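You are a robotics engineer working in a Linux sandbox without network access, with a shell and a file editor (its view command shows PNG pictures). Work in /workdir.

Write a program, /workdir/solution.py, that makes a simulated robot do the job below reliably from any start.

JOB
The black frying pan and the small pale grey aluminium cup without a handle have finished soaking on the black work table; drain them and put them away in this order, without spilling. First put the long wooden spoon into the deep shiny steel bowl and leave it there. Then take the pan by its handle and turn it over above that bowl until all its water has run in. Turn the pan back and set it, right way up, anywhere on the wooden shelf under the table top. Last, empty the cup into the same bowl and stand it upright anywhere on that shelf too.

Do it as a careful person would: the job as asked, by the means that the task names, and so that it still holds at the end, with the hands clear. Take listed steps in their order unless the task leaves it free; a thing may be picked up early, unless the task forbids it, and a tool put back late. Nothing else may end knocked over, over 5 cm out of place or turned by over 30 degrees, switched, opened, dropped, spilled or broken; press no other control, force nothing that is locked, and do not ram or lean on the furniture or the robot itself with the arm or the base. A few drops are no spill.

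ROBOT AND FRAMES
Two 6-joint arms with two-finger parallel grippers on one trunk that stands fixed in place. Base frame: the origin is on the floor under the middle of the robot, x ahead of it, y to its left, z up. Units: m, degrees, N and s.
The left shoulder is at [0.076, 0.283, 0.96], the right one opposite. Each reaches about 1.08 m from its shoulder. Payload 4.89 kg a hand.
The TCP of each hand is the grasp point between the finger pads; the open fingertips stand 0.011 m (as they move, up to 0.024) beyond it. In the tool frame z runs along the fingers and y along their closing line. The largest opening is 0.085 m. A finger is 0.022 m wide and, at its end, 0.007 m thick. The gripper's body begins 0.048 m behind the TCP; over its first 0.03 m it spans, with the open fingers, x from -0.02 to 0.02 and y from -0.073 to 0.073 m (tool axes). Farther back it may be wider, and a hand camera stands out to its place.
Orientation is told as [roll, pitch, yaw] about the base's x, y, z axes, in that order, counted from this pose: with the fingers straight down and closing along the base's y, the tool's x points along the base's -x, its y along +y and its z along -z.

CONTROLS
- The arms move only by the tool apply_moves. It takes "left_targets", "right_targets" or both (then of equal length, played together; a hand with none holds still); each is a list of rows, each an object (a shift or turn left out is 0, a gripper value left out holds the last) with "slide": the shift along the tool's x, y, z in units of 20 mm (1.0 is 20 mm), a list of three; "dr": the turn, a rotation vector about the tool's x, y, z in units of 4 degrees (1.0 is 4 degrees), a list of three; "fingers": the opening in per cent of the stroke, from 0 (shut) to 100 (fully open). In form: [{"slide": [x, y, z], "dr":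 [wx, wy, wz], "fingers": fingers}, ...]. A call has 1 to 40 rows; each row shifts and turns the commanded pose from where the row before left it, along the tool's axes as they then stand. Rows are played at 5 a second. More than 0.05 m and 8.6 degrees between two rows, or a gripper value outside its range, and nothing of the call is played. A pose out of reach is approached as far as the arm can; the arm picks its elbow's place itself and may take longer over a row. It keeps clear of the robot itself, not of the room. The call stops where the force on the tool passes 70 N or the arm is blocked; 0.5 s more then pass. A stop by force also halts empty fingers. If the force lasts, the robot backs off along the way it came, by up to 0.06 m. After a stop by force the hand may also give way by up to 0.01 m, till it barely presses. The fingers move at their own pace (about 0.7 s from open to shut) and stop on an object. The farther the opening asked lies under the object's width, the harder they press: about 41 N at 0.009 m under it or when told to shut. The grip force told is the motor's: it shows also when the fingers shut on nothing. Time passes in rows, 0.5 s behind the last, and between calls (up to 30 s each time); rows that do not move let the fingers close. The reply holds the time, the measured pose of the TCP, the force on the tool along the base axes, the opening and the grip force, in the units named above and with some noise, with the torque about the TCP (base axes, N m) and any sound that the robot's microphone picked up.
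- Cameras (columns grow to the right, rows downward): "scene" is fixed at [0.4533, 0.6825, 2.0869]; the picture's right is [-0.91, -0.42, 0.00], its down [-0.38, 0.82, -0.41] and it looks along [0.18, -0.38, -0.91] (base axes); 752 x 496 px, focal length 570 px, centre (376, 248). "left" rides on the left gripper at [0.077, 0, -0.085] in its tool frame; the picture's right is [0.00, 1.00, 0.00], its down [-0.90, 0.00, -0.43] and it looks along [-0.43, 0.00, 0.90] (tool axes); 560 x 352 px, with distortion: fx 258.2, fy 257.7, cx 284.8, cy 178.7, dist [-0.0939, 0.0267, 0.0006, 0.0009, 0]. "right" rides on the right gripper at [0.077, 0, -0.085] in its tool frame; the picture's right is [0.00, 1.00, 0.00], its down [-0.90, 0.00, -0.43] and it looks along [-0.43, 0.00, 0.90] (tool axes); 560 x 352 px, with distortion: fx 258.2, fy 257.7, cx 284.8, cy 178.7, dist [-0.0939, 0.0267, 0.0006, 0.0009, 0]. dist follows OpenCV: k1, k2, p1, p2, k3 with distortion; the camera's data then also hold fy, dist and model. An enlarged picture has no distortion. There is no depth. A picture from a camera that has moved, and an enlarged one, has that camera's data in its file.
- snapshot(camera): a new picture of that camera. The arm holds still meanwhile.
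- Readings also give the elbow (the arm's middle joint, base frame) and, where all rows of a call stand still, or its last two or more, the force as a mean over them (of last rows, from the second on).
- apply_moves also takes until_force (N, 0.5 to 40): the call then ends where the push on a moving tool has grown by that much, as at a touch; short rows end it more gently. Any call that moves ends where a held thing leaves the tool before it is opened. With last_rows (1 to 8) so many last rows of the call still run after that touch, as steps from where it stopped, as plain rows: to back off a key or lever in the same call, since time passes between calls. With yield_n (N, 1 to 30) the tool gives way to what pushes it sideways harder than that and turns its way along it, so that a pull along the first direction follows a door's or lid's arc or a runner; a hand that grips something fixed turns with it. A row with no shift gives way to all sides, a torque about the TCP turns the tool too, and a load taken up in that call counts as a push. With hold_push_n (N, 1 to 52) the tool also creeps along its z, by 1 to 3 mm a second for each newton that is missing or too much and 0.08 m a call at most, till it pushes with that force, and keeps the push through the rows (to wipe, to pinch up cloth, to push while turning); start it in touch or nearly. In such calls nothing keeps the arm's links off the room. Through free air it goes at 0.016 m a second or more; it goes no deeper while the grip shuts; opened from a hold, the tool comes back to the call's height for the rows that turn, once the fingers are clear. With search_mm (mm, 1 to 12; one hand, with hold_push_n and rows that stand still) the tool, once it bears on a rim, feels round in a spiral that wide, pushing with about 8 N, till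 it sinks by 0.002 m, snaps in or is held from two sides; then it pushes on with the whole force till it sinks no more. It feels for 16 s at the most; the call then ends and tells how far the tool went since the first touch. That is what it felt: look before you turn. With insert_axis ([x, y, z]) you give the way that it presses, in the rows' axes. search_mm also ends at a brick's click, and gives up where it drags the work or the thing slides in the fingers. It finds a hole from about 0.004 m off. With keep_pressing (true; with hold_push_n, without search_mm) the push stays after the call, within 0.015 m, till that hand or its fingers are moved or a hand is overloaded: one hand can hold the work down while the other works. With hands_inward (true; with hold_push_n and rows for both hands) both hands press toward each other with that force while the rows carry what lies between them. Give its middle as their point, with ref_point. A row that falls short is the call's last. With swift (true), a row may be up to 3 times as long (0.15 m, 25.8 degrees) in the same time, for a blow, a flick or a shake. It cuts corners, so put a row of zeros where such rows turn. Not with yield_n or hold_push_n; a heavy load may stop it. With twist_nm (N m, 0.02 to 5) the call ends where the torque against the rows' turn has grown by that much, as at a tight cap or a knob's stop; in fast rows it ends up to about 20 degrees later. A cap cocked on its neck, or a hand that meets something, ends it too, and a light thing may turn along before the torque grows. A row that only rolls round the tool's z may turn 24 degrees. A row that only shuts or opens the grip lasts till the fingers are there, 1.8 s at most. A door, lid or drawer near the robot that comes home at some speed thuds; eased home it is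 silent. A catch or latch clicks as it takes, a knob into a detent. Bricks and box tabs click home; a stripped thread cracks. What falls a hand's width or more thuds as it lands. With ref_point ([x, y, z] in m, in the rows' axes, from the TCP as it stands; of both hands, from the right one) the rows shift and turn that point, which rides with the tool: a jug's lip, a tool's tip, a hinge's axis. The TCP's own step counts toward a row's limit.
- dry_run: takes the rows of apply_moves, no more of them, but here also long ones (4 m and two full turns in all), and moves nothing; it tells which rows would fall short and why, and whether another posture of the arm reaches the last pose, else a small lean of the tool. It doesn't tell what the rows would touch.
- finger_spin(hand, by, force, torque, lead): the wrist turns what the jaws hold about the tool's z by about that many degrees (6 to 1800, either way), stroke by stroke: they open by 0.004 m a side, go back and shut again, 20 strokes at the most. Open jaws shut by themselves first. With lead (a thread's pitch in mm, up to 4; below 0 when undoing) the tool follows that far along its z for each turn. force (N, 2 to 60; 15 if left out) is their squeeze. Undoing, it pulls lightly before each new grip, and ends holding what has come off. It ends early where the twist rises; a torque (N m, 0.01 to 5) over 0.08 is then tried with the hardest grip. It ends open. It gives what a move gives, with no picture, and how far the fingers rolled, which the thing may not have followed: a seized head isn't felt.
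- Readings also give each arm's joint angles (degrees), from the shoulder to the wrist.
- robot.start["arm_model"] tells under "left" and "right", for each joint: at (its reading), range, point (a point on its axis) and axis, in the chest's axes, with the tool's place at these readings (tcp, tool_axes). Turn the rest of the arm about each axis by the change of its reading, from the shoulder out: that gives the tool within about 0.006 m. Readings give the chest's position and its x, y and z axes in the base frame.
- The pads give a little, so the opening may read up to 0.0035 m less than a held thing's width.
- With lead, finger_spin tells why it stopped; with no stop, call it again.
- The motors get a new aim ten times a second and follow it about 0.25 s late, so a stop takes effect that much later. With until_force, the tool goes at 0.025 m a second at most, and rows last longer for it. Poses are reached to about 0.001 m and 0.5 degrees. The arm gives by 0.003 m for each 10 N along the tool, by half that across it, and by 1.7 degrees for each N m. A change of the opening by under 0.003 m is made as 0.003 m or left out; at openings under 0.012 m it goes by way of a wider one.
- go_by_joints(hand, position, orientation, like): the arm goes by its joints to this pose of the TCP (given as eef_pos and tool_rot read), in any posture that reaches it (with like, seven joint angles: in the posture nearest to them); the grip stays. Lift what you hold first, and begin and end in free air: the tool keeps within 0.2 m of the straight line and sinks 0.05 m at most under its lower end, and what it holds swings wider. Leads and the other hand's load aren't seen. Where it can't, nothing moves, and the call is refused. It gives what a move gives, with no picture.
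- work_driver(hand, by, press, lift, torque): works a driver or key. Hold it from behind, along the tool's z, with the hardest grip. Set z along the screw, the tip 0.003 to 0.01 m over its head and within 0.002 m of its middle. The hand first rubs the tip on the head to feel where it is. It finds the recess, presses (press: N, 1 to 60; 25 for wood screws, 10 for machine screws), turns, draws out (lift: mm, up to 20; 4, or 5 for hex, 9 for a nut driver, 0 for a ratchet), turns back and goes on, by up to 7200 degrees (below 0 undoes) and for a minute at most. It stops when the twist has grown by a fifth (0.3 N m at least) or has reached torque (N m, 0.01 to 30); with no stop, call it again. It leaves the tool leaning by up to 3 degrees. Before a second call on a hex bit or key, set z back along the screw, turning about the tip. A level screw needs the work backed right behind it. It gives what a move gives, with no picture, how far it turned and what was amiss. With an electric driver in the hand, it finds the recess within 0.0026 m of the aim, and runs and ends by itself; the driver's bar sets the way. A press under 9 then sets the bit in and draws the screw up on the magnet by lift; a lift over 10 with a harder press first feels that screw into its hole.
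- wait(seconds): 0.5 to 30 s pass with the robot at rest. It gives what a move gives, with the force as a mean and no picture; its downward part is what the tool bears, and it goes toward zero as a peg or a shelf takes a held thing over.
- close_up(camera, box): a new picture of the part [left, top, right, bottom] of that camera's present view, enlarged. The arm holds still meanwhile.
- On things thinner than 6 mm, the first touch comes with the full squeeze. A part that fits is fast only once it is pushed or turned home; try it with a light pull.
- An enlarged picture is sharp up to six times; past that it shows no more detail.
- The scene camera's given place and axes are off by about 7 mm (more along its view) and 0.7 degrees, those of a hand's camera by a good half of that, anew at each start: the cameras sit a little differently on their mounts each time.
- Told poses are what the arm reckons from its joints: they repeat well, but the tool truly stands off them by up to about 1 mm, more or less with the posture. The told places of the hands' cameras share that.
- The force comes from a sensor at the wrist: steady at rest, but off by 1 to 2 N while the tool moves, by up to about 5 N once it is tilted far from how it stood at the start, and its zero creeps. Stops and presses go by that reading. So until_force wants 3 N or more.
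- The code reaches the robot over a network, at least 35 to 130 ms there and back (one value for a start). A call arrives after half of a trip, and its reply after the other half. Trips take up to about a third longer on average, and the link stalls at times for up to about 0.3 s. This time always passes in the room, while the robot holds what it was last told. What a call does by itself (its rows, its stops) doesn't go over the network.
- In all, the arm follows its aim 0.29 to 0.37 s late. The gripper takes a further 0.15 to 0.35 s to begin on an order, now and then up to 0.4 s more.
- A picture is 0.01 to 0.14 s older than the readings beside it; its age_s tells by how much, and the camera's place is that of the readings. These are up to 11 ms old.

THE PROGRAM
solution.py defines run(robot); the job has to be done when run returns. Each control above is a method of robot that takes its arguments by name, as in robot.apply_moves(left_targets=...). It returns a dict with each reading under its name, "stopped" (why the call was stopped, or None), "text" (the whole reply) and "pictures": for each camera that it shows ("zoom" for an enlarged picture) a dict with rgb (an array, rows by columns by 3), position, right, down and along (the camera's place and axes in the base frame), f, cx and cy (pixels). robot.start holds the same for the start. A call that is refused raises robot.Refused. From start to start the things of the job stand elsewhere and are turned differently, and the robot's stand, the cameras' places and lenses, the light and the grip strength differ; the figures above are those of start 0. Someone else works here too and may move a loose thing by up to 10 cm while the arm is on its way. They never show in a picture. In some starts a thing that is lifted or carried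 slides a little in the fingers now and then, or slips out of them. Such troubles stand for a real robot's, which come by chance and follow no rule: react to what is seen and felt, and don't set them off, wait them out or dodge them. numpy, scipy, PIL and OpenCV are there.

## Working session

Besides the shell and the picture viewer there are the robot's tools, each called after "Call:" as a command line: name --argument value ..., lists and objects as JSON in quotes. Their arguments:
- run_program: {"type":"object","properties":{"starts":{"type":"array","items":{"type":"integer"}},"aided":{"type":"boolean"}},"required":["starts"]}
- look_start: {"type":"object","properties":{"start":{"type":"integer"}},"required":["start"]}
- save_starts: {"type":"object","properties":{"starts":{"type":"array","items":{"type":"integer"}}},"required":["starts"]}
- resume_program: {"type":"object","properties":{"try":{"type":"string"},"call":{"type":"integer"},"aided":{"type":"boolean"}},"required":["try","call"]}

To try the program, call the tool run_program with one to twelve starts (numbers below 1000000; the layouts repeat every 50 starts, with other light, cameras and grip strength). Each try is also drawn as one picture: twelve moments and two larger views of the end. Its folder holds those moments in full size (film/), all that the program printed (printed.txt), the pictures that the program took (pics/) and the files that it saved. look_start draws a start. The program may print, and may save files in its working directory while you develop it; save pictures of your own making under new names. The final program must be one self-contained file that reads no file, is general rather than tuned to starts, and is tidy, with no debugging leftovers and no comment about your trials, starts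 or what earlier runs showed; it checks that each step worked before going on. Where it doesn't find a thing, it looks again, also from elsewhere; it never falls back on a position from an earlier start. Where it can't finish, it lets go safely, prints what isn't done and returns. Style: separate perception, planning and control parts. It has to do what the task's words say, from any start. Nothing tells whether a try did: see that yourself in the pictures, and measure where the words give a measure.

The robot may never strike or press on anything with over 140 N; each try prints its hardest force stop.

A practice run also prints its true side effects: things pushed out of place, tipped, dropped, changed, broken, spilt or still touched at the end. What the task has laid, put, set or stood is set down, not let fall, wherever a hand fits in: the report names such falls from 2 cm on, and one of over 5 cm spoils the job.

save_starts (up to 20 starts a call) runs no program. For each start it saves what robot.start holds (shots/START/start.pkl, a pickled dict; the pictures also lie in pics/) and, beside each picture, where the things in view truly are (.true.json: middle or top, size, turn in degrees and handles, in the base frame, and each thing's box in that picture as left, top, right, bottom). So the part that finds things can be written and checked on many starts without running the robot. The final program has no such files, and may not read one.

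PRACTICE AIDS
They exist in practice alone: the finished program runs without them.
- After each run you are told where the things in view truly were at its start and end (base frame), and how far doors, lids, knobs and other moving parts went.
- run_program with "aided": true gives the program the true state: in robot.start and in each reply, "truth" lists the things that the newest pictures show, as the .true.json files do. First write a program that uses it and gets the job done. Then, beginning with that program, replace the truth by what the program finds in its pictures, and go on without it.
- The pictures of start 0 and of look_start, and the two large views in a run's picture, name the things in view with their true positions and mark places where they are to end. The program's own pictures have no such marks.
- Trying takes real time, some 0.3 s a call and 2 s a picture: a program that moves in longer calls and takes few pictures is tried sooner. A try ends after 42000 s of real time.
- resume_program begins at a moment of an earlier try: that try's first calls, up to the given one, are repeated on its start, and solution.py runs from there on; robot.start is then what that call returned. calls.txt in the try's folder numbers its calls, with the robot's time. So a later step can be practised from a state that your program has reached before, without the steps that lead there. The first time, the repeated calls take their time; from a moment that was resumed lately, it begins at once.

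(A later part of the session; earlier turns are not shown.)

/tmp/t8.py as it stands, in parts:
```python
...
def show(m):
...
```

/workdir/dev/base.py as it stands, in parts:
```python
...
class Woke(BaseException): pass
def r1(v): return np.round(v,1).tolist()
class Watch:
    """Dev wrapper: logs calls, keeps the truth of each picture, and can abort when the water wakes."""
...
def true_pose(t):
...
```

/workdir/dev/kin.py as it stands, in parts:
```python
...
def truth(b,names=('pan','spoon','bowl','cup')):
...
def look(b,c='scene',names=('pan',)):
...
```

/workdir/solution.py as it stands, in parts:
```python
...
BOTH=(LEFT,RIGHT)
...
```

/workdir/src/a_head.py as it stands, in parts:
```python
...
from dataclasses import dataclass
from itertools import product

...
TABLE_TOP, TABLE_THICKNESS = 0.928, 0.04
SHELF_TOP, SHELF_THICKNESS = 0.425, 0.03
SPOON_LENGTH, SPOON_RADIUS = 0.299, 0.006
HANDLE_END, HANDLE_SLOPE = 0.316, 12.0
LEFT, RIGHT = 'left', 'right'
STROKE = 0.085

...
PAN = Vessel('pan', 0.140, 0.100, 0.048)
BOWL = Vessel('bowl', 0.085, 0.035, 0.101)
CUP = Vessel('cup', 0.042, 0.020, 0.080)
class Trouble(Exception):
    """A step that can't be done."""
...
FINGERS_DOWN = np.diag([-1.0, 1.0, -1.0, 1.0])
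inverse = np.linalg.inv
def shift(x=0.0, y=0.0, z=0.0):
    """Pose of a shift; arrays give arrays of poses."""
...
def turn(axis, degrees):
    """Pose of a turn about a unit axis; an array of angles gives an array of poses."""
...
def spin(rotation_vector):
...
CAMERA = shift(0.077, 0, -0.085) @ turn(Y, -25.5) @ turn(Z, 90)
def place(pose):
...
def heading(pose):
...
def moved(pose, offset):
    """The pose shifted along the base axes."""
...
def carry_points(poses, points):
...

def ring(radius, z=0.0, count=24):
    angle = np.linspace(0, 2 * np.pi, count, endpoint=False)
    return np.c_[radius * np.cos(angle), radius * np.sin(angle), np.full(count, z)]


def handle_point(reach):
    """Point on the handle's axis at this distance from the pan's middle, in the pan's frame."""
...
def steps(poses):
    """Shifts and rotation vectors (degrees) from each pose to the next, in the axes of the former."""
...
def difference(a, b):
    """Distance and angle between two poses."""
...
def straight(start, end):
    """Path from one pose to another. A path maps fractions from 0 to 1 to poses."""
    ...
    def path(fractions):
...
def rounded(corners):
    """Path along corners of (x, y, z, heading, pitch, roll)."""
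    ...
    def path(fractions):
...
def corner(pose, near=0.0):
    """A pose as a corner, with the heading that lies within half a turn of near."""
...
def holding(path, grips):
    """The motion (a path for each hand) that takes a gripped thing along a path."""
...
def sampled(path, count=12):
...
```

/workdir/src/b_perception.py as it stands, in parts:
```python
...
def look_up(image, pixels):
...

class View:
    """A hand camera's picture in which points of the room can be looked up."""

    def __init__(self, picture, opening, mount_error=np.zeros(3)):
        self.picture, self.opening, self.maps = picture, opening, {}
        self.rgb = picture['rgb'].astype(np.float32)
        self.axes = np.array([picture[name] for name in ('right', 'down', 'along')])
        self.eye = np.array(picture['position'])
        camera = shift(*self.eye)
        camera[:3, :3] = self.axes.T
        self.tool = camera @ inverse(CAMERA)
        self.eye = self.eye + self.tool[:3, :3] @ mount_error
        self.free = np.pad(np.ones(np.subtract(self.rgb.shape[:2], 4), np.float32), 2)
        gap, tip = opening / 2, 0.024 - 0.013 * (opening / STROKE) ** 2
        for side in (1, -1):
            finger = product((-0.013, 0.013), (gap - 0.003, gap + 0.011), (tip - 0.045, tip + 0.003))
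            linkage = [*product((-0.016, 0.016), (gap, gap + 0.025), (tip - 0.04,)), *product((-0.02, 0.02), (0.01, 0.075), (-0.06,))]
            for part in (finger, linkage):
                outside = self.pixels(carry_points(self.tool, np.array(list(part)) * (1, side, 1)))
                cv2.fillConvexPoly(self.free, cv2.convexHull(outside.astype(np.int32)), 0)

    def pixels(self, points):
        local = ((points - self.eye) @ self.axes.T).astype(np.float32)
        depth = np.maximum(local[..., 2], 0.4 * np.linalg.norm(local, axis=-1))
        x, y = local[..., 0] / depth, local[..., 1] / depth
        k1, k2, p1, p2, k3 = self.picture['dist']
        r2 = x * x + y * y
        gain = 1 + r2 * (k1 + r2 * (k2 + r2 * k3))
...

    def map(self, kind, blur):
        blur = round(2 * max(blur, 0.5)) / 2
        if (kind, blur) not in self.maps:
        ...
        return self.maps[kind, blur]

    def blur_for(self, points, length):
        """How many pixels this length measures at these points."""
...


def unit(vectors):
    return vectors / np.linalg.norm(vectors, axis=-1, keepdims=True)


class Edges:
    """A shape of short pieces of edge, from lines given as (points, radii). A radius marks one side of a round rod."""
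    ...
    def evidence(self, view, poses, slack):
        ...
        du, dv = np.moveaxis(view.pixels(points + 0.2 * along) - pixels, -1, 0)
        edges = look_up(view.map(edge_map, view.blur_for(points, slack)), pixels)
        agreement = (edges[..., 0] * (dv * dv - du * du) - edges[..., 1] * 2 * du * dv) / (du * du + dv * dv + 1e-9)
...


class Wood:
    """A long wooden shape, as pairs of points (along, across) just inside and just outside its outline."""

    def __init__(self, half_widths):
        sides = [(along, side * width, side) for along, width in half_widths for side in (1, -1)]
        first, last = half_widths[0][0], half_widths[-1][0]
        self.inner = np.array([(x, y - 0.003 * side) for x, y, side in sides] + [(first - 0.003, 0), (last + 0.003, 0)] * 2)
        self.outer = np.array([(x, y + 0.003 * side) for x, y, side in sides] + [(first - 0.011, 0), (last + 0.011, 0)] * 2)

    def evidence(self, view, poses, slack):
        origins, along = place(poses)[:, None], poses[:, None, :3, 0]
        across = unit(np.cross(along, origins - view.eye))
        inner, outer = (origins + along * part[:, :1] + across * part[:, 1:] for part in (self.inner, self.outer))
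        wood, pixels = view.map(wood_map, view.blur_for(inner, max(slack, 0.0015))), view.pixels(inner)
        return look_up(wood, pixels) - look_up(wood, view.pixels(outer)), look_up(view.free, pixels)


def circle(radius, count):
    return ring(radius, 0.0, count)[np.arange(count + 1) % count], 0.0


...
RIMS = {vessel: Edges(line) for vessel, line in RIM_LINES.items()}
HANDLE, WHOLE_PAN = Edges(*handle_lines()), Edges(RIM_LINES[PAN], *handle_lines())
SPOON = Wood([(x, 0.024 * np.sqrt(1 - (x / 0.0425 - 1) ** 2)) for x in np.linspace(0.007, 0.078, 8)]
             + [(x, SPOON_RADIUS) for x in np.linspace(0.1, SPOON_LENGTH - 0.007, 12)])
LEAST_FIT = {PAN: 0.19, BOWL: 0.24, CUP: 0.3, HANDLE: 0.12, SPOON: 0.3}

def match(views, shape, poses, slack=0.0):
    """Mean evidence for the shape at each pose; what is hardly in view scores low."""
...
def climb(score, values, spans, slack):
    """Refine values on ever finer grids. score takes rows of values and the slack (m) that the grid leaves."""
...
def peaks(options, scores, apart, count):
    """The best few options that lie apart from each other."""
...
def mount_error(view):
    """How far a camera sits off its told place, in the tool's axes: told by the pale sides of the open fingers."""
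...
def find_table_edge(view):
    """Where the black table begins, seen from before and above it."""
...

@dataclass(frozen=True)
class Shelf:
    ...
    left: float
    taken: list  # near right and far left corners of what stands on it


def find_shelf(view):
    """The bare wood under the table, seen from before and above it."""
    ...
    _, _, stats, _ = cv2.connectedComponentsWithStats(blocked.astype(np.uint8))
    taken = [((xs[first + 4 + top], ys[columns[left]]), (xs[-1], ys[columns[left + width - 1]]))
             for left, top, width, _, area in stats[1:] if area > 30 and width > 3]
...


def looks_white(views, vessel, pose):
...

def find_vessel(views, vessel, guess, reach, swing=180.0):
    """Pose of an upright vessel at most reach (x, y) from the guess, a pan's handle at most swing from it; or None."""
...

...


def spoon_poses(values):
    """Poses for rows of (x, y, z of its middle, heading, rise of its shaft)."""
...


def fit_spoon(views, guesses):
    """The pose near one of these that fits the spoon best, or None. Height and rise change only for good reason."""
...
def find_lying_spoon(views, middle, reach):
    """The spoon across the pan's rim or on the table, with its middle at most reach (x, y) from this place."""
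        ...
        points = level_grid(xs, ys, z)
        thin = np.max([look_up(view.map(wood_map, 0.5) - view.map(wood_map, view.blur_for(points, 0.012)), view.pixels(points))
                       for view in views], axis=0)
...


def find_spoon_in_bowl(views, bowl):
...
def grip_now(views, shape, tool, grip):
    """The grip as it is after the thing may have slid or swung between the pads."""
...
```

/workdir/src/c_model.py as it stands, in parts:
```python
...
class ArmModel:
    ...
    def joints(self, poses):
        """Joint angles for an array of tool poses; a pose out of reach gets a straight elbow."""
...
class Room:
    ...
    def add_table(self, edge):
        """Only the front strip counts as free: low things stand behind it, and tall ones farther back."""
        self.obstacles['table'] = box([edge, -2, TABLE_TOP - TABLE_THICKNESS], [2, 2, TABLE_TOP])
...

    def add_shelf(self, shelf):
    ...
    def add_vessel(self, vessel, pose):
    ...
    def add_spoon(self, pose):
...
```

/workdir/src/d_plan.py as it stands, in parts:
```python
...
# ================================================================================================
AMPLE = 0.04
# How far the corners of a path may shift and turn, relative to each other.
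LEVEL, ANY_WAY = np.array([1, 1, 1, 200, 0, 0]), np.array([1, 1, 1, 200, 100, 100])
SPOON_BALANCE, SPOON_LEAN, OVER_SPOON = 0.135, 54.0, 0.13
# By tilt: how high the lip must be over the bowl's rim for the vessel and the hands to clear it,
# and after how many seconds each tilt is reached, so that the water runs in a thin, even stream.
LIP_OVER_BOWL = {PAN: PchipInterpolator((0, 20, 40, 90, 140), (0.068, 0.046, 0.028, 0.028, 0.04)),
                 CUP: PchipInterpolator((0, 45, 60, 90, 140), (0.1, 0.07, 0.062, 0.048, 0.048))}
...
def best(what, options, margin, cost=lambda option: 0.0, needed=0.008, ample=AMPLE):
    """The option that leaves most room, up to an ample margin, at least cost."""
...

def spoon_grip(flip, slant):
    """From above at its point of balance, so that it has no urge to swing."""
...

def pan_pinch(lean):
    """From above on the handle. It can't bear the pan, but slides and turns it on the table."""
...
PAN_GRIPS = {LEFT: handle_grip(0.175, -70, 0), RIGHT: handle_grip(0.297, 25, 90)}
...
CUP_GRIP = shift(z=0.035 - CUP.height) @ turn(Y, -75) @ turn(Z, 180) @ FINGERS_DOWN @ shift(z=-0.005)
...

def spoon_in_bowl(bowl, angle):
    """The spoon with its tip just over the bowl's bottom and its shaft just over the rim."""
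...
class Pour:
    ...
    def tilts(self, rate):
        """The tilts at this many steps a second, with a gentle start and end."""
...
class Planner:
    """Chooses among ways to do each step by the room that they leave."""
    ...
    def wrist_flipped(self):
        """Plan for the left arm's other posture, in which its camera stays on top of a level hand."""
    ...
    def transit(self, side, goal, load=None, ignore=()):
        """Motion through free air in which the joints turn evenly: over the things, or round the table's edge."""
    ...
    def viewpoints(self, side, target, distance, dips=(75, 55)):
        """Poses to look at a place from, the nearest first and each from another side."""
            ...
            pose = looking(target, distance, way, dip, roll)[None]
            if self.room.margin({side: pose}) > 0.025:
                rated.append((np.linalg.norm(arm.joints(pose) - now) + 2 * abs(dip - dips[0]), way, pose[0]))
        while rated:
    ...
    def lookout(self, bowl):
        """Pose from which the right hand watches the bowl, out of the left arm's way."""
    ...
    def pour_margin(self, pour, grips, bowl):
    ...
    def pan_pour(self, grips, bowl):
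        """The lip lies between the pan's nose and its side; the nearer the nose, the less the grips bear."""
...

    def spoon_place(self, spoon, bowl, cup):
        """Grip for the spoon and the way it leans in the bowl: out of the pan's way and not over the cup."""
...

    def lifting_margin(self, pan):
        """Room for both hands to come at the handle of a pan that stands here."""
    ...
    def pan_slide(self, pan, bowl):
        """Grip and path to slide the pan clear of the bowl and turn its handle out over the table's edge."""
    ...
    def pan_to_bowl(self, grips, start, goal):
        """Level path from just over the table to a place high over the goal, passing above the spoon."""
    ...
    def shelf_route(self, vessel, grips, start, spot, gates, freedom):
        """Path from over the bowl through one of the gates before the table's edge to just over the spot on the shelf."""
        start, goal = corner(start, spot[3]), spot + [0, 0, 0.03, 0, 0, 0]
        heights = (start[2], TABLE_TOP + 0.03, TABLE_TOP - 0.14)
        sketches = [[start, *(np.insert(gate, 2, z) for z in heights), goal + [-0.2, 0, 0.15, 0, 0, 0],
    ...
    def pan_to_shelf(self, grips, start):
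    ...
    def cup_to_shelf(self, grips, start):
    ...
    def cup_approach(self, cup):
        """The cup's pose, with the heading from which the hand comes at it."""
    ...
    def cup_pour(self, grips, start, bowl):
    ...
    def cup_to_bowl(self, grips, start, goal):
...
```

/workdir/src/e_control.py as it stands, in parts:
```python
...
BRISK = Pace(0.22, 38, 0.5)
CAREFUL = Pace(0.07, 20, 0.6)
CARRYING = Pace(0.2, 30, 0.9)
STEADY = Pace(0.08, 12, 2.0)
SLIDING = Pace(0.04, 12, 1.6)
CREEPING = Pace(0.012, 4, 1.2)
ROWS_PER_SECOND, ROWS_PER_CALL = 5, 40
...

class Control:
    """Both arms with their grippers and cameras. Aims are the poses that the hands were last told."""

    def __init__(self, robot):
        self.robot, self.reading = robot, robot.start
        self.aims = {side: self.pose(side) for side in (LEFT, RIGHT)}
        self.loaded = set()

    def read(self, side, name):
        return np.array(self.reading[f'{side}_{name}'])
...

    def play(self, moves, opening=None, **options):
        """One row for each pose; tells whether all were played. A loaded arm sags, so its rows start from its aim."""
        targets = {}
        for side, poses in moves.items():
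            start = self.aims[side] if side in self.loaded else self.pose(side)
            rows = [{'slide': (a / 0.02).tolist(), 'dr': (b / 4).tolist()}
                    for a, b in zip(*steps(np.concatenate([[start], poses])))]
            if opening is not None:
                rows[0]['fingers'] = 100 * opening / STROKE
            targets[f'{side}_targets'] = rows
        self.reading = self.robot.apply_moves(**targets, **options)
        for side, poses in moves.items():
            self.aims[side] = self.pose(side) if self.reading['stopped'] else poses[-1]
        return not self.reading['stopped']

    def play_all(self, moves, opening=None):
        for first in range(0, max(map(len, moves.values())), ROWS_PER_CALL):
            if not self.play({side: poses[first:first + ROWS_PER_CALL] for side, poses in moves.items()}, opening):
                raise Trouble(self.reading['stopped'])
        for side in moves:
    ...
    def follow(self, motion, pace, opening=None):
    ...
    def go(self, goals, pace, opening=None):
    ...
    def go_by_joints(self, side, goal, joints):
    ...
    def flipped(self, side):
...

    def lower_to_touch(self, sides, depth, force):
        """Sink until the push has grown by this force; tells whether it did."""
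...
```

```bash
cd /workdir; python3 - <<'EOF'
def sub(path,pairs):
    s=open(path).read()
    for a,b in pairs:
        assert s.count(a)==1,(path,a,s.count(a)); s=s.replace(a,b)
    open(path,'w').write(s)
def between(path,a,b):
    s=open(path).read(); i=s.index(a); return s[i:s.index(b,i)] if b else s[i:]
P='src/b_perception.py'
sub(P,[(between(P,"class View:","    def map(self"),'''class View:
    """A picture in which points of the room can be looked up."""

    def __init__(self, picture, place_error=np.zeros(3)):
        self.picture, self.maps = picture, {}
        self.rgb = picture['rgb'].astype(np.float32)
        self.axes = np.array([picture[name] for name in ('right', 'down', 'along')])
        self.eye = picture['position'] + place_error
        self.free = np.pad(np.ones(np.subtract(self.rgb.shape[:2], 4), np.float32), 2)

    def pixels(self, points):
        local = ((points - self.eye) @ self.axes.T).astype(np.float32)
        depth = np.maximum(local[..., 2], 0.4 * np.linalg.norm(local, axis=-1))
        x, y = local[..., 0] / depth, local[..., 1] / depth
        k1, k2, p1, p2, k3 = self.picture.get('dist', [0] * 5)
        r2 = x * x + y * y
        gain = 1 + r2 * (k1 + r2 * (k2 + r2 * k3))
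        u = self.picture['f'] * (x * gain + 2 * p1 * x * y + p2 * (r2 + 2 * x * x))
        v = self.picture.get('fy', self.picture['f']) * (y * gain + 2 * p2 * x * y + p1 * (r2 + 2 * y * y))
        pixels = np.stack([u + self.picture['cx'], v + self.picture['cy']], -1)
        return np.where(local[..., 2:] > 0, pixels, -1).astype(np.float32)

'''),
("def unit(vectors):\n    return vectors / np.linalg.norm(vectors, axis=-1, keepdims=True)\n",'''class HandView(View):
    """A hand camera's picture, less what the hand's own fingers cover."""

    def __init__(self, picture, opening, mount_error):
        camera = shift(*picture['position'])
        camera[:3, :3] = np.transpose([picture[name] for name in ('right', 'down', 'along')])
        self.tool = camera @ inverse(CAMERA)
        super().__init__(picture, self.tool[:3, :3] @ mount_error)
        gap, tip = opening / 2, 0.024 - 0.013 * (opening / STROKE) ** 2
        finger = list(product((-0.013, 0.013), (gap - 0.003, gap + 0.011), (tip - 0.045, tip + 0.003)))
        linkage = [*product((-0.016, 0.016), (gap, gap + 0.025), (tip - 0.04,)),
                   *product((-0.02, 0.02), (0.01, 0.075), (-0.06,))]
        for part, side in product((finger, linkage), (1, -1)):
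            corners = self.pixels(carry_points(self.tool, np.array(part) * (1, side, 1)))
            cv2.fillConvexPoly(self.free, cv2.convexHull(corners.astype(np.int32)), 0)
'''),
("LEAST_FIT = {PAN: 0.19, BOWL: 0.24, CUP: 0.3, HANDLE: 0.12, SPOON: 0.3}","LEAST_FIT = {PAN: 0.17, BOWL: 0.23, CUP: 0.3, HANDLE: 0.12, SPOON: 0.3}\n# A thing counts as moved when it lies this far from where it was, and it must fit this much better to be taken so.\nMOVED, DOUBT = 0.015, 0.06"),
(between(P,"def find_vessel","def spoon_poses"),'''def find_vessel(views, vessel, guess, reach=0.13):
    """Pose of an upright vessel at the height of the guess and at most reach (x, y) from it, or None."""
    def poses(values):
        return shift(values[:, 0], values[:, 1], place(guess)[2]) @ turn(Z, values[:, 2:].sum(1))

    def scorer(shape):
        return lambda values, slack: match(views, shape, poses(values), slack)

    def refined(spot):
        values, fit = climb(scorer(RIMS[vessel]), spot, 0.003, 0.002)
        if vessel is PAN and fit > 0.7 * LEAST_FIT[PAN]:
            turns = np.array([[*values, angle] for angle in range(360)])
            angle = turns[scorer(HANDLE)(turns, 0.002).argmax()]
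            values, fit = climb(scorer(WHOLE_PAN), angle, (0.002, 0.002, 0.7), 0.0015)
            fit *= scorer(HANDLE)(values[None], 0.0)[0] > LEAST_FIT[HANDLE]
        pose = poses(values[None])[0]
        fit *= not (vessel is BOWL and looks_white(views, vessel, pose))
        return fit - DOUBT * (difference(guess, pose)[0] > MOVED), pose
    spots = place(guess)[:2] + list(product(*(np.arange(-part, part + 1e-6, 0.005) for part in np.ones(2) * reach)))
    fit, pose = max(map(refined, peaks(spots, scorer(RIMS[vessel])(spots, 0.0025), 0.02, 5)), key=lambda entry: entry[0])
    find_vessel.fit = fit
    return pose if fit > LEAST_FIT[vessel] else None


'''),
("(xs[-1], ys[columns[left + width - 1]])","(2.0, ys[columns[left + width - 1]])"),
("    taken: list  # near right and far left corners of what stands on it","    taken: list      # the near right and far left corners of each thing that stands on it"),
])
sub('src/a_head.py',[("def ring(","def unit(vectors):\n    return vectors / np.linalg.norm(vectors, axis=-1, keepdims=True)\n\n\ndef ring("),
("LEFT, RIGHT = 'left', 'right'\n","BOTH = LEFT, RIGHT = 'left', 'right'\nSCENE = 'scene'\n"),("from itertools import product","from itertools import islice, product")])
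C='src/e_control.py'
sub(C,[(between(C,"class Control:","    def read("),'''class Control:
    """Both arms with their grippers. Aims are the poses that the hands were last told."""

    def __init__(self, robot):
        self.robot, self.reading = robot, robot.start
        self.aims = {side: self.pose(side) for side in BOTH}
        self.loaded, self.way_back = (), []

'''),
(between(C,"    def play(self","    def play_all"),'''    def play(self, moves, opening=None, **options):
        """One row for each pose; tells whether all were played. A loaded arm sags, so its rows start from its aim."""
        targets, sags, paths = {}, {}, {}
        for side, poses in moves.items():
            start = self.aims[side] if side in self.loaded else self.pose(side)
            sags[side], paths[side] = inverse(self.pose(side)) @ start, np.concatenate([[start], poses])
            rows = [{'slide': (a / 0.02).tolist(), 'dr': (b / 4).tolist()} for a, b in zip(*steps(paths[side]))]
            if opening is not None:
                rows[0]['fingers'] = 100 * opening / STROKE
            targets[f'{side}_targets'] = rows
        self.reading = self.robot.apply_moves(**targets, **options)
        for side, poses in moves.items():
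            self.aims[side] = self.pose(side) @ sags[side] if self.reading['stopped'] else poses[-1]
        if set(moves) == set(self.loaded):
            played = np.argmin(sum(np.abs(path - self.aims[side]).sum((1, 2)) for side, path in paths.items()))
            self.way_back.append({side: path[:played][::-1] for side, path in paths.items()})
        return not self.reading['stopped']

'''),
(between(C,"    def lower_to_touch",None),'''    def feel_towards(self, goals, force):
        """Go slowly until the push has grown by this force; tells whether it did."""
        count = int(max(difference(self.aims[side], goal)[0] for side, goal in goals.items()) / 0.004) + 2
        moves = {side: sampled(straight(self.aims[side], goal), count)[1:] for side, goal in goals.items()}
        return not self.play(moves, until_force=force)

    def lower_to_touch(self, depth, force):
        return self.feel_towards({side: moved(self.aims[side], -depth * Z) for side in self.loaded}, force)

    def go_back(self):
        """Take what is held back along the way that it came."""
        for moves in self.way_back[::-1]:
            self.play_all(moves)

    def set_opening(self, sides, opening):
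        rows = [{'fingers': 100 * opening / STROKE}]
        self.reading = self.robot.apply_moves(**{f'{side}_targets': rows for side in sides})

    def grip(self, sides):
        """Shut the jaws, one hand after the other."""
        self.loaded, self.way_back = sides, []
        for side in sides:
            self.set_opening([side], 0.0)

    def release(self, opening):
        sides, self.loaded = self.loaded, ()
        self.set_opening(sides, opening)

    def holds(self, side, widths):
        return widths[0] < self.read(side, 'opening') < widths[1] and self.read(side, 'grasp_force') > 5

    def weight(self):
        """The downward force on the loaded hands."""
        return -sum(self.read(side, 'wrist_force')[2] for side in self.loaded)

    def wait(self, seconds):
        self.reading = self.robot.wait(seconds=seconds)


class Cameras:
    """Takes pictures, and makes up for how each camera sits off its told place."""

    def __init__(self, robot, control):
        self.robot, self.control = robot, control
        self.errors = {camera: np.zeros(3) for camera in (LEFT, RIGHT, SCENE)}
        self.whole_scene = View(robot.start['pictures'][SCENE])

    def hand(self, side):
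        picture = self.robot.snapshot(camera=side)['pictures'][side]
        return HandView(picture, self.control.read(side, 'opening'), self.errors[side])

    def scene(self, target):
        """The scene camera's enlarged picture round a place, or None where that is out of its sight."""
        size = np.array(self.whole_scene.rgb.shape[1::-1])
        middle = self.whole_scene.pixels(target)
        if not (np.all(middle > 0) and np.all(middle < size)):
            return None
        half = np.minimum(self.whole_scene.scale(target) * np.array([0.45, 0.3]), size / 2)
        middle = np.clip(middle, half, size - half)
        box = np.r_[middle - half, middle + half].round().astype(int).tolist()
        return View(self.robot.close_up(camera=SCENE, box=box)['pictures']['zoom'], self.errors[SCENE])

    def view(self, camera, target):
        return self.scene(target) if camera == SCENE else self.hand(camera)


''')])
sub(P,[(between(P,"    def blur_for","class HandView"),'''    def scale(self, points):
        """Pixels to the metre at these points."""
        return self.picture['f'] / np.linalg.norm(np.reshape(points, (-1, 3))[::7].mean(0) - self.eye)


'''),("blur = round(2 * max(blur, 0.5)) / 2","blur = round(2 * np.clip(blur, 0.5, 10)) / 2"),
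("view.blur_for(points, slack)","slack * view.scale(points)"),
("view.blur_for(points, 0.012)","0.012 * view.scale(points)"),
(between(P,"class Wood:","def circle"),'''class Wood:
    """A long wooden shape, from its half widths along its x: wood lies just inside its outline, and none outside."""

    def __init__(self, half_widths, length):
        self.points = np.array([(x, side * y) for x, y in half_widths for side in (1, -1)] + [(0, 0), (length, 0)] * 2)
        self.outward = np.array([(0, side) for _ in half_widths for side in (1, -1)] + [(-1, 0), (1, 0)] * 2)

    def evidence(self, view, poses, slack):
        origins, along = place(poses)[:, None], poses[:, None, :3, 0]
        across, scale = unit(np.cross(along, origins - view.eye)), view.scale(place(poses @ shift(SPOON_LENGTH / 2)))
        inner, outer = (view.pixels(origins + along * part[:, :1] + across * part[:, 1:]) for part in (
            self.points - 0.003 * self.outward, self.points + max(0.003, 2.5 / scale) * self.outward))
        wood = view.map(wood_map, max(slack, 0.0015) * scale)
        return look_up(wood, inner) - look_up(wood, outer), look_up(view.free, inner)


'''),("SPOON_LENGTH - 0.007, 12)])","SPOON_LENGTH - 0.007, 12)], SPOON_LENGTH)")])
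D='src/d_plan.py'
sub(D,[(between(D,"    def spoon_place","    def lifting_margin"),'''    def spoon_place(self, spoon, grips, bowl, cup):
        """One of the grips, and the way that the spoon is to lean in the bowl: out of the pan's way and not over the cup."""
        pour, free = self.pan_pour(PAN_GRIPS, bowl), {}
        for angle in np.arange(-30.0, 151, 15):
            self.room.add_spoon(spoon_in_bowl(bowl, angle, SPOON_REST))
            with self.wrist_flipped():
                free[angle] = min(self.pour_margin(pour, PAN_GRIPS, bowl),
                                  0.01 + self.room.obstacles['spoon'](place(cup) + 0.1 * Z) / 4)
        del self.room.obstacles['spoon']

        def margin(option):
            ends = np.array([spoon, spoon_in_bowl(bowl, option[1], SPOON_LEAN)]) @ grips[option[0]]
            return min(self.room.margin({LEFT: ends}, ignore=('pan', 'bowl', 'table')), free[option[1]])
        number, angle = best('lean the spoon in the bowl', product(range(len(grips)), free), margin,
                             lambda option: abs(option[1] - 45) * 1e-4 + option[0] * 2e-3)
        return grips[number], angle

'''),
("SPOON_BALANCE, SPOON_LEAN, OVER_SPOON = 0.135, 54.0, 0.13","SPOON_BALANCE, SPOON_LEAN, SPOON_REST, OVER_SPOON = 0.135, 54.0, 44.0, 0.13"),
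(between(D,"def spoon_grip","def pan_pinch"),'''def spoon_grips(spoon):
    """From above at its point of balance, so that it has no urge to swing, with the fingertips clear of the table."""
    tools = [spoon @ shift(SPOON_BALANCE) @ turn(Y, 25) @ turn(Z, flip) @ FINGERS_DOWN @ shift(z=-0.006) for flip in (180, 0)]
    return [inverse(spoon) @ tool @ shift(z=min(0, place(tool)[2] - TABLE_TOP - 0.028)) for tool in tools]


'''),
(between(D,"def spoon_in_bowl","@dataclass"),'''def spoon_in_bowl(bowl, angle, lean):
    """The spoon with its tip just over the bowl's bottom."""
    return shift(*place(bowl)) @ turn(Z, angle) @ shift(-0.022, 0, 0.012 - BOWL.height) @ turn(Y, -lean)


def pan_in_hands(pan, hands_then, hands_now):
    """Where the pan is now, by how the line through both hands has shifted and turned since they gripped it."""
    carried = hands_now[LEFT] @ inverse(hands_then[LEFT])
    pivot = place(hands_now[LEFT])
    twist = np.cross(unit(place(carried @ hands_then[RIGHT]) - pivot), unit(place(hands_now[RIGHT]) - pivot))
    return shift(*pivot) @ spin(twist) @ shift(*-pivot) @ carried @ pan


'''),
("(0.068, 0.046, 0.028, 0.028, 0.04)","(0.076, 0.052, 0.03, 0.028, 0.04)"),
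("            if self.room.margin({side: pose}) > 0.025:\n","            sight = np.linspace(place(pose[0] @ CAMERA), target, 20)\n            if self.room.margin({side: pose}) > 0.025 and self.room.obstacles['table'](sight).min() > 0.01:\n"),
("for side in (LEFT, RIGHT)}\n        self.room","for side in BOTH}\n        self.room"),
("spot + [0, 0, 0.03, 0, 0, 0]\n","spot + [0, 0, OVER_SHELF, 0, 0, 0]\n"),
("AMPLE = 0.04\n","AMPLE, OVER_SHELF = 0.04, 0.04\n"),
])
EOF
cat > src/f_job.py <<'EOF'
# ================================================================================================
# The job
# ================================================================================================
# How wide each hand reads while it has a proper hold, and how wide it comes at the thing and leaves it.
SPOON_HOLD, PINCH_HOLD, CUP_HOLD = {LEFT: (0.006, 0.018)}, {LEFT: (0.017, 0.03)}, {LEFT: (0.05, 0.082)}
PAN_HOLD = {RIGHT: (0.02, 0.036), LEFT: (0.013, 0.026)}
HANDLE_OPENING, STAND_OFF, TRIES = 0.046, 0.07, 4


class Job:
    """The steps of the job. A step that meets trouble lets go, and is begun again with a new look."""

    def __init__(self, robot):
        self.robot, self.control = robot, Control(robot)
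        self.cameras = Cameras(robot, self.control)
        self.planner = Planner(robot.start, self.control.aims)
        self.room, self.aims = self.planner.room, self.control.aims
        self.places, self.spoon, self.drained = {}, None, set()
        self.hold, self.grips, self.engaged = {}, {}, {}

    def attempt(self, step):
        for _ in range(TRIES):
            try:
                step()
                return True
            except (Trouble, self.robot.Refused) as trouble:
                print(f'Trouble: {trouble}')
                self.recover()
        return False

    def recover(self):
        """Put back what is still held, and take the hands clear."""
        for action in (self.put_back, self.let_go):
            try:
                action()
            except (Trouble, self.robot.Refused) as trouble:
                print(f'Trouble: {trouble}')

    def put_back(self):
        if self.control.loaded and any(self.control.holds(side, widths) for side, widths in self.hold.items()):
            try:
                self.control.go_back()
            finally:
                self.control.lower_to_touch(0.01, 3)

    # --- Looking ---------------------------------------------------------------------------------
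    def note(self, vessel, pose):
        self.places[vessel] = pose
        self.room.add_vessel(vessel, pose)

    def sees(self, vessel, *cameras):
        """Whether one of these cameras shows the vessel. A distant look only corrects its place where it has moved."""
        known = self.places[vessel]
        for camera in cameras:
            view = self.cameras.view(camera, place(known))
            pose = None if view is None else find_vessel([view], vessel, known)
            if pose is not None:
                if np.linalg.norm(view.eye - place(pose)) < 0.45 or difference(known, pose)[0] > MOVED:
                    self.note(vessel, pose)
                return True
        return False

    def has_moved(self, vessel, *cameras):
        known = self.places[vessel]
        self.sees(vessel, *cameras)
        return difference(known, self.places[vessel])[0] > MOVED

    def confirm(self, vessel, camera):
        known = self.places[vessel]
        if not self.sees(vessel, camera) or difference(known, self.places[vessel])[0] > MOVED:
            raise Trouble(f'the {vessel.name} is not where it was')

    def looks(self, side, target, distance, dips=(75, 55)):
        """Take a hand's camera to one viewpoint after the other."""
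        for pose in islice(self.planner.viewpoints(side, target, distance, dips), 3):
            self.fly(side, pose, STROKE)
            yield

    def find(self, vessel, side, distance=0.36, dips=(75, 55)):
        middle = place(self.places[vessel] @ shift(0.05 if vessel is PAN else 0.0))
        if not any(self.sees(vessel, side) for _ in self.looks(side, middle, distance, dips)):
            raise Trouble(f'the {vessel.name} is not to be seen')

    def watch_bowl(self):
        """Post the right hand where it sees the bowl."""
        self.fly(RIGHT, self.planner.lookout(self.places[BOWL]), STROKE)
        if not self.sees(BOWL, RIGHT, SCENE):
            self.find(BOWL, RIGHT)
            self.fly(RIGHT, self.planner.lookout(self.places[BOWL]))

    # --- Handling --------------------------------------------------------------------------------
    def fly(self, side, goal, opening=None, ignore=()):
        if max(np.divide(difference(self.aims[side], goal), (0.002, 1))) > 1:
            self.control.follow(self.planner.transit(side, goal, ignore=ignore), BRISK, opening)

    def set_wrist(self, flipped):
        """Change the left arm's posture, high up before the table."""
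        arm = self.planner.arms[LEFT]
        poses = {False: shift(self.planner.edge - 0.07, 0.45, 1.3) @ FINGERS_DOWN,
                 True: shift(self.planner.edge - 0.02, 0.4, 1.25) @ turn(Z, -15) @ CUP_GRIP}
        arm.flipped = self.control.flipped(LEFT)
        if arm.flipped != flipped:
            self.fly(LEFT, poses[arm.flipped])
            arm.flipped = flipped
            self.control.go_by_joints(LEFT, poses[flipped], arm.joints(poses[flipped][None])[0])
            if self.control.flipped(LEFT) != flipped:
                raise Trouble('the left wrist did not turn over')

    def take(self, pose, grips, hold, opening):
        """Feel the last stretch towards the thing at this pose, and grip it."""
        self.engaged = {side: opening for side in grips}
        if self.control.feel_towards({side: pose @ grip for side, grip in grips.items()}, 6):
            raise Trouble('a hand met something on its way')
        if len(grips) > 1:
            self.control.set_opening(BOTH, 0.034)
        self.hold, self.grips = hold, dict(grips)
        self.control.grip(tuple(hold))
        self.check_hold()

    def check_hold(self):
        for side, widths in self.hold.items():
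            if not self.control.holds(side, widths):
                raise Trouble(f'the {side} hand has no proper hold')

    def held(self):
        """The pose of what is held."""
        return self.aims[LEFT] @ inverse(self.grips[LEFT])

    def carry(self, path, pace):
        self.control.follow(holding(path, self.grips), pace)
        self.check_hold()

    def carry_to(self, goal, pace):
        self.carry(straight(self.held(), goal), pace)

    def let_go(self, distance=STAND_OFF):
        engaged, self.engaged = self.engaged, {}
        if self.control.loaded:
            self.control.release(max(engaged.values()))
        if engaged:
            self.control.go({side: self.aims[side] @ shift(z=-distance) for side in engaged}, CAREFUL)

    def pour(self, pour):
        """Turn the held vessel over, let it run dry and turn it back."""
        bowl, steps_so_far = self.places[BOWL], len(self.control.way_back)
        poses = pour.poses(bowl, pour.tilts(ROWS_PER_SECOND))
        self.control.play_all({side: poses @ grip for side, grip in self.grips.items()})
        self.check_hold()
        self.control.wait(1.5)
        self.drained.add(pour.vessel)
        self.carry(lambda fractions: pour.poses(bowl, pour.tilt * (1 - fractions)), CARRYING)
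        del self.control.way_back[steps_so_far:]

    def set_down(self, vessel, force, distance):
        """Lower the vessel from over its spot till the shelf bears it, and let go."""
        self.carry_to(moved(self.held(), (0.02 - OVER_SHELF) * Z), CAREFUL)
        if not self.control.lower_to_touch(0.05, force):
            raise Trouble(f'the {vessel.name} did not meet the shelf')
        if vessel is PAN:
            self.control.lower_to_touch(0.004, force)
        spot = corner(self.held())
        self.note(vessel, shift(*spot[:2], SHELF_TOP + vessel.height) @ turn(Z, spot[3]))
        self.let_go(distance)

    # --- Steps -----------------------------------------------------------------------------------
    def survey(self):
        """Find the table's edge, the vessels and the spoon, looking down with both hands."""
        for number, (x, ys) in enumerate(((0.55, (0.5, -0.03)), (0.5, (0.7, -0.15)), (0.55, (0.25, -0.3)))):
            self.control.go({side: shift(x, y, 1.3) @ FINGERS_DOWN for side, y in zip(BOTH, ys)}, BRISK, STROKE)
            for side in BOTH:
                if not self.cameras.errors[side].any():
                    self.cameras.errors[side] = mount_error(self.cameras.hand(side))
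            views = [self.cameras.hand(side) for side in BOTH]
            self.planner.edge = self.planner.edge or find_table_edge(views[0])
            if self.planner.edge is None:
                continue
            middle, reach = (self.planner.edge + 0.14, np.mean(ys)), (0.135, 0.75)
            for vessel in {PAN, BOWL, CUP} - set(self.places):
                pose = find_vessel(views, vessel, shift(*middle, TABLE_TOP + vessel.height), reach)
                if pose is not None:
                    self.note(vessel, pose)
            if self.spoon is None:
                self.spoon = find_lying_spoon(views, middle, reach)
            if len(self.places) == 3 and self.spoon is not None:
                return self.room.add_table(self.planner.edge)
        raise Trouble('not all things are to be seen')

    def survey_shelf(self):
        """Find the free part of the shelf, and tie the scene camera to the hands' cameras by the bowl."""
        self.watch_bowl()
        for aside in (0.1, -0.1, 0.25):
            eye = shift(self.planner.edge - 0.14, place(self.places[PAN])[1] + aside, TABLE_TOP - 0.01)
            self.fly(LEFT, eye @ turn(Y, -20) @ FINGERS_DOWN)
            self.planner.shelf = find_shelf(self.cameras.hand(LEFT))
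            if self.planner.shelf is not None:
                break
        else:
            raise Trouble('the shelf is not to be seen')
        self.room.add_shelf(self.planner.shelf)
        view = self.cameras.scene(place(self.places[BOWL]))
        seen = None if view is None else find_vessel([view], BOWL, self.places[BOWL], 0.1)
        if seen is not None and not self.has_moved(BOWL, RIGHT):
            self.cameras.errors[SCENE] = place(self.places[BOWL]) - place(seen)

    def find_spoon(self):
        """Tells whether the spoon is in the bowl already."""
        middle = place(self.spoon @ shift(SPOON_LENGTH / 2)) * (1, 1, 0) + (TABLE_TOP + PAN.height) * Z
        for _ in self.looks(LEFT, middle, 0.4):
            views = [self.cameras.hand(LEFT)]
            if self.sees_spoon_in_bowl(views):
                return True
            spoon = find_lying_spoon(views, middle, 0.25)
            if spoon is not None:
                self.spoon = spoon
                return False
        raise Trouble('the spoon is not to be seen')

    def sees_spoon_in_bowl(self, views):
        spoon = find_spoon_in_bowl(views, self.places[BOWL])
        if spoon is not None:
            self.room.add_spoon(spoon_in_bowl(self.places[BOWL], heading(spoon), SPOON_REST))
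        return spoon is not None

    def put_spoon_into_bowl(self):
        control, planner = self.control, self.planner
        self.set_wrist(False)
        if self.find_spoon():
            return
        grip, angle = planner.spoon_place(self.spoon, spoon_grips(self.spoon), self.places[BOWL], self.places[CUP])
        self.fly(LEFT, self.spoon @ grip @ shift(z=-0.14), HANDLE_OPENING, ('low things',))
        for stand_off in (0.05, 0.0):
            spoon = fit_spoon([self.cameras.hand(LEFT)], self.spoon[None])
            if spoon is None or difference(spoon @ grip, self.spoon @ grip)[0] > MOVED:
                raise Trouble('the spoon is not where it was')
            if stand_off:
                self.spoon = spoon
                self.engaged = {LEFT: HANDLE_OPENING}
                control.go({LEFT: spoon @ grip @ shift(z=-stand_off)}, CAREFUL)
        self.take(self.spoon, {LEFT: grip}, SPOON_HOLD, HANDLE_OPENING)
        try:
            self.carry_to(moved(self.spoon, 0.17 * Z), CARRYING)
            self.lower_spoon_into_bowl(angle)
        finally:
            self.spoon = self.held()
        self.let_go(0.1)
        if not self.sees_spoon_in_bowl([self.cameras.hand(LEFT)]) and not self.find_spoon():
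            raise Trouble('the spoon is not in the bowl')

    def lower_spoon_into_bowl(self, angle):
        for _ in range(TRIES):
            goal = spoon_in_bowl(self.places[BOWL], angle, SPOON_LEAN)
            load = carry_points(inverse(self.grips[LEFT]), np.outer(np.linspace(0, SPOON_LENGTH, 8), X))
            self.control.follow(self.planner.transit(LEFT, moved(goal, 0.14 * Z) @ self.grips[LEFT], load), CARRYING)
            self.check_hold()
            views = [self.cameras.hand(side) for side in BOTH]
            self.grips[LEFT] = grip_now(views, SPOON, self.aims[LEFT], self.grips[LEFT])
            if not self.has_moved(BOWL, RIGHT, SCENE):
                self.carry_to(moved(goal, 0.02 * Z), CAREFUL)
                self.control.lower_to_touch(0.035, 3)
                if not self.has_moved(BOWL, RIGHT, SCENE):
                    return self.check_hold()
                self.carry_to(moved(goal, 0.14 * Z), CAREFUL)
            _, angle = self.planner.spoon_place(self.held(), [self.grips[LEFT]], self.places[BOWL], self.places[CUP])
        raise Trouble('the bowl does not stay in its place')

    def turn_pan(self):
        """Slide the pan round on the table till both hands have room at its handle."""
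        self.set_wrist(False)
        for _ in range(TRIES):
            self.find(PAN, LEFT)
            self.sees(BOWL, RIGHT, SCENE)
            if self.planner.lifting_margin(self.places[PAN]) > 0.008:
                return
            grip, _ = self.planner.pan_slide(self.places[PAN], self.places[BOWL])
            self.fly(LEFT, self.places[PAN] @ grip @ shift(z=-0.15), 0.055, ('low things',))
            self.confirm(PAN, LEFT)
            self.control.go({LEFT: self.places[PAN] @ grip @ shift(z=-0.05)}, CAREFUL)
            self.take(self.places[PAN], {LEFT: grip}, PINCH_HOLD, 0.055)
            _, corners = self.planner.pan_slide(self.places[PAN], self.places[BOWL])
            try:
                self.carry(rounded(corners), SLIDING)
            finally:
                self.note(PAN, self.held())
                self.let_go(0.1)
        raise Trouble('the pan does not come within reach of both hands')

    def lift_pan(self):
        """Grip the handle with both hands and raise the pan, level in spite of the arms' give."""
        self.turn_pan()
        pan = self.places[PAN]
        self.set_wrist(True)
        for side, grip in PAN_GRIPS.items():
            self.fly(side, pan @ grip @ shift(z=-STAND_OFF), HANDLE_OPENING)
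        self.engaged = {side: HANDLE_OPENING for side in BOTH}
        if self.has_moved(PAN, SCENE):
            raise Trouble('the pan is not where it was')
        self.take(pan, PAN_GRIPS, PAN_HOLD, HANDLE_OPENING)
        gripped, unladen = {side: self.control.pose(side) for side in BOTH}, self.control.weight()

        def level_up():
            now = pan_in_hands(pan, gripped, {side: self.control.pose(side) for side in BOTH})
            self.grips = {side: inverse(now) @ self.aims[side] for side in BOTH}
        pivot = shift(*handle_point(0.175))
        self.carry_to(moved(pan, 0.025 * Z) @ pivot @ turn(Y, 2.5) @ inverse(pivot), CREEPING)
        if self.control.weight() - unladen < 3:
            raise Trouble('the pan has not come up')
        level_up()
        self.carry_to(moved(pan, 0.035 * Z), CREEPING)
        return level_up

    def drain_and_shelve_pan(self):
        planner = self.planner
        level_up = self.lift_pan()
        for _ in range(TRIES):
            self.sees(BOWL, SCENE)
            pour = planner.pan_pour(self.grips, self.places[BOWL])
            start = pour.poses(self.places[BOWL], [0])[0]
            self.carry(planner.pan_to_bowl(self.grips, self.held(), moved(start, OVER_SPOON * Z)), STEADY)
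            if self.has_moved(BOWL, SCENE, RIGHT):
                continue
            level_up()
            self.carry_to(start, STEADY)
            if not self.has_moved(BOWL, SCENE):
                break
        else:
            raise Trouble('the bowl does not stay in its place')
        self.pour(pour)
        level_up()
        self.carry_to(moved(start, 0.04 * Z), CAREFUL)
        self.carry(planner.pan_to_shelf(self.grips, self.held()), CARRYING)
        self.set_down(PAN, 5, STAND_OFF)

    def check_pan(self):
        self.find(PAN, RIGHT, 0.5, (35, 45, 25))

    def drain_and_shelve_cup(self):
        control, planner = self.control, self.planner
        self.set_wrist(True)
        self.watch_bowl()
        if not self.sees(CUP, SCENE, RIGHT):
            self.find(CUP, RIGHT)
            self.watch_bowl()
        facing = turn(Z, heading(planner.cup_approach(self.places[CUP])))
        self.fly(LEFT, moved(self.places[CUP] @ facing @ CUP_GRIP @ shift(z=-0.11), 0.06 * Z), STROKE)
        self.confirm(CUP, LEFT)
        control.go({LEFT: self.places[CUP] @ facing @ CUP_GRIP @ shift(z=-0.06)}, CAREFUL)
        self.engaged = {LEFT: STROKE}
        self.confirm(CUP, LEFT)
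        cup = self.places[CUP] @ facing
        self.take(cup, {LEFT: CUP_GRIP}, CUP_HOLD, STROKE)

        def stand_up():
            self.grips[LEFT] = grip_now([self.cameras.hand(LEFT)], RIMS[CUP], self.aims[LEFT], self.grips[LEFT])
        self.carry_to(moved(cup, 0.03 * Z), STEADY)
        for _ in range(TRIES):
            stand_up()
            pour = planner.cup_pour(self.grips, self.held(), self.places[BOWL])
            start = pour.poses(self.places[BOWL], [0])[0]
            self.carry(planner.cup_to_bowl(self.grips, self.held(), start), STEADY)
            if not self.has_moved(BOWL, RIGHT, SCENE):
                break
        else:
            raise Trouble('the bowl does not stay in its place')
        stand_up()
        self.carry_to(start, STEADY)
        self.pour(pour)
        self.carry(planner.cup_to_shelf(self.grips, self.held()), CARRYING)
        goal = self.held()
        stand_up()
        self.carry_to(goal, CAREFUL)
        self.set_down(CUP, 3, 0.1)

    def check_cup(self):
        if not self.sees(CUP, LEFT):
            self.find(CUP, LEFT, 0.35, (30, 40))


def run(robot):
    job = Job(robot)
    steps_in_order = (('find the things', job.survey), ('find the shelf', job.survey_shelf),
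                      ('put the spoon into the bowl', job.put_spoon_into_bowl),
                      ('drain the pan and set it on the shelf', job.drain_and_shelve_pan),
                      ('see the pan stand on the shelf', job.check_pan),
                      ('empty the cup and stand it on the shelf', job.drain_and_shelve_cup),
                      ('see the cup stand on the shelf', job.check_cup))
    for number, (_, step) in enumerate(steps_in_order):
        if not job.attempt(step):
            print('Not done: ' + '; '.join(name for name, _ in steps_in_order[number:]))
            return
    print('Done: the spoon is in the bowl, and the pan and the cup stand drained on the shelf.')
EOF
cat > dev/trace.py <<'EOF'

# ---- dev: trace of the job against the truth (appended only in development builds)
STOP_AT=None; GUARD=False
_run=run; W=None
def dcorner(p,true):
    c=corner(p,heading(true))-corner(true,heading(true)); return f'{(c[:3]*1000).round(0).astype(int).tolist()} h{c[3]:.1f} p{c[4]:.1f} r{c[5]:.1f}'
def _wrap(name,show):
    f=globals()[name]
    def g(*a,**k):
        t=time.process_time(); r=f(*a,**k); print(f'   t={W.t:.0f} #{W.n}',name,show(r,*a),f'cpu{time.process_time()-t:.1f}',flush=True); return r
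    globals()[name]=g
def _cam(v): return 'scene' if not isinstance(v,HandView) else 'hand'
def _tv(r,views,V,guess,*a):
    t=W.truth.get(V.name); e=''
    if r is not None and t: e=dcorner(r,true_pose(t))
    return f"{V.name} {[_cam(v) for v in views]} d{np.linalg.norm(views[0].eye-place(guess)):.2f} fit{find_vessel.fit:.2f} {'NONE' if r is None else place(r)} {e}"
_wrap('find_vessel',_tv)
_wrap('fit_spoon',lambda r,*a:f"fit{getattr(fit_spoon,'fit',0):.2f} "+('NONE' if r is None else dcorner(r,true_pose(W.truth['spoon'])) if 'spoon' in W.truth else str(corner(r))))
_wrap('grip_now',lambda r,*a:f'{grip_now.fit[0]:.2f} {(grip_now.fit[1]*[1000,1000,1]).round(0)}')
_wrap('find_shelf',lambda r,*a:r and f'{r.front:.3f} {r.right:.3f} {r.left:.3f} {np.round(r.taken,2).tolist()}')
def _method(cls,name,show=None):
    f=getattr(cls,name)
    def g(s,*a,**k):
        if name==STOP_AT: print('STOP at',name,W.n,'real',round(time.time()-W.t0)); raise Woke()
        t=time.process_time(); r=f(s,*a,**k)
        if show: print(f'   t={W.t:.0f} #{W.n}',name,show(s,r,*a),flush=True)
        elif time.process_time()-t>2: print('   cpu',name,round(time.process_time()-t,1))
        return r
    setattr(cls,name,g)
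def _state(s,r,*a):
    C=s.control; out=[f"{d[0]} F{r1(C.read(d,'wrist_force'))} o{C.read(d,'opening')*1000:.1f} g{C.read(d,'grasp_force'):.0f}" for d in C.loaded]
    n={id(SPOON_HOLD):'spoon',id(CUP_HOLD):'cup'}.get(id(s.hold),'pan')
    if 'truth' in W.start and C.loaded and LOOK:
        W.truth.pop(n,None); W.snapshot(camera=C.loaded[0]); t=W.truth.get(n)
        if t and n!='spoon':
            ref=np.array([[0.088,0,-0.005],[0.247,0,0.016]]) if n=='pan' else np.array([[0,0,-0.04]])
            out.append(f"in hand {((carry_points(inverse(s.held()),np.array([t['centre'],*t.get('handles',[])]))-ref)*1000).round(0).astype(int).tolist()} tilt{t['tilt']} foot{t['foot_top_z'][0]}")
    return ' | '.join(out)
LOOK=True
def run(robot):
    global W
    W=Watch(robot,GUARD)
    for n in ('take','carry','pour'): _method(Job,n,_state)
    for n in ('survey_shelf','put_spoon_into_bowl','turn_pan','lift_pan','check_pan','drain_and_shelve_cup','set_down','check_cup'): _method(Job,n,lambda s,r,*a:'done')
    for n in ('pan_pour','cup_pour'): _method(Planner,n,lambda s,r,*a:f'{r.lip} {r.first} {r.last} {r.tilt}')
    for n in ('transit','route','spoon_place','pan_slide','shelf_spot'): _method(Planner,n)
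    try: _run(W)
    except Woke: print('ENDED')
    print('real',round(time.time()-W.t0),'sim',round(W.t))
EOF
cat > build.sh <<'EOF'
#!/bin/bash
# build.sh final | build.sh dev 'extra python'
cd /workdir; S="src/a_head.py src/b_perception.py src/c_model.py src/d_plan.py src/e_control.py src/f_job.py"
if [ "$1" = final ]; then cat $S | grep -v '\.fit = ' > solution.py; else cat $S dev/base.py <(echo) dev/trace.py <(echo "$2") > solution.py; fi
python3 -m py_compile solution.py
EOF
chmod +x build.sh; tail -c 200 src/c_model.py | cat -A | tail -3; tail -c 100 src/d_plan.py | cat -A | tail -3; ./build.sh dev "STOP_AT='pour'; GUARD=True"; python3 -m pyflakes solution.py 2>/dev/null | head
```

```text
        return least(self.margins(moves, load, ignore, load_ignores))$
$
$
        return self.route('carry the cup to the bowl', CUP, grips, sketches, LEVEL, ('table',))$
$
$
```

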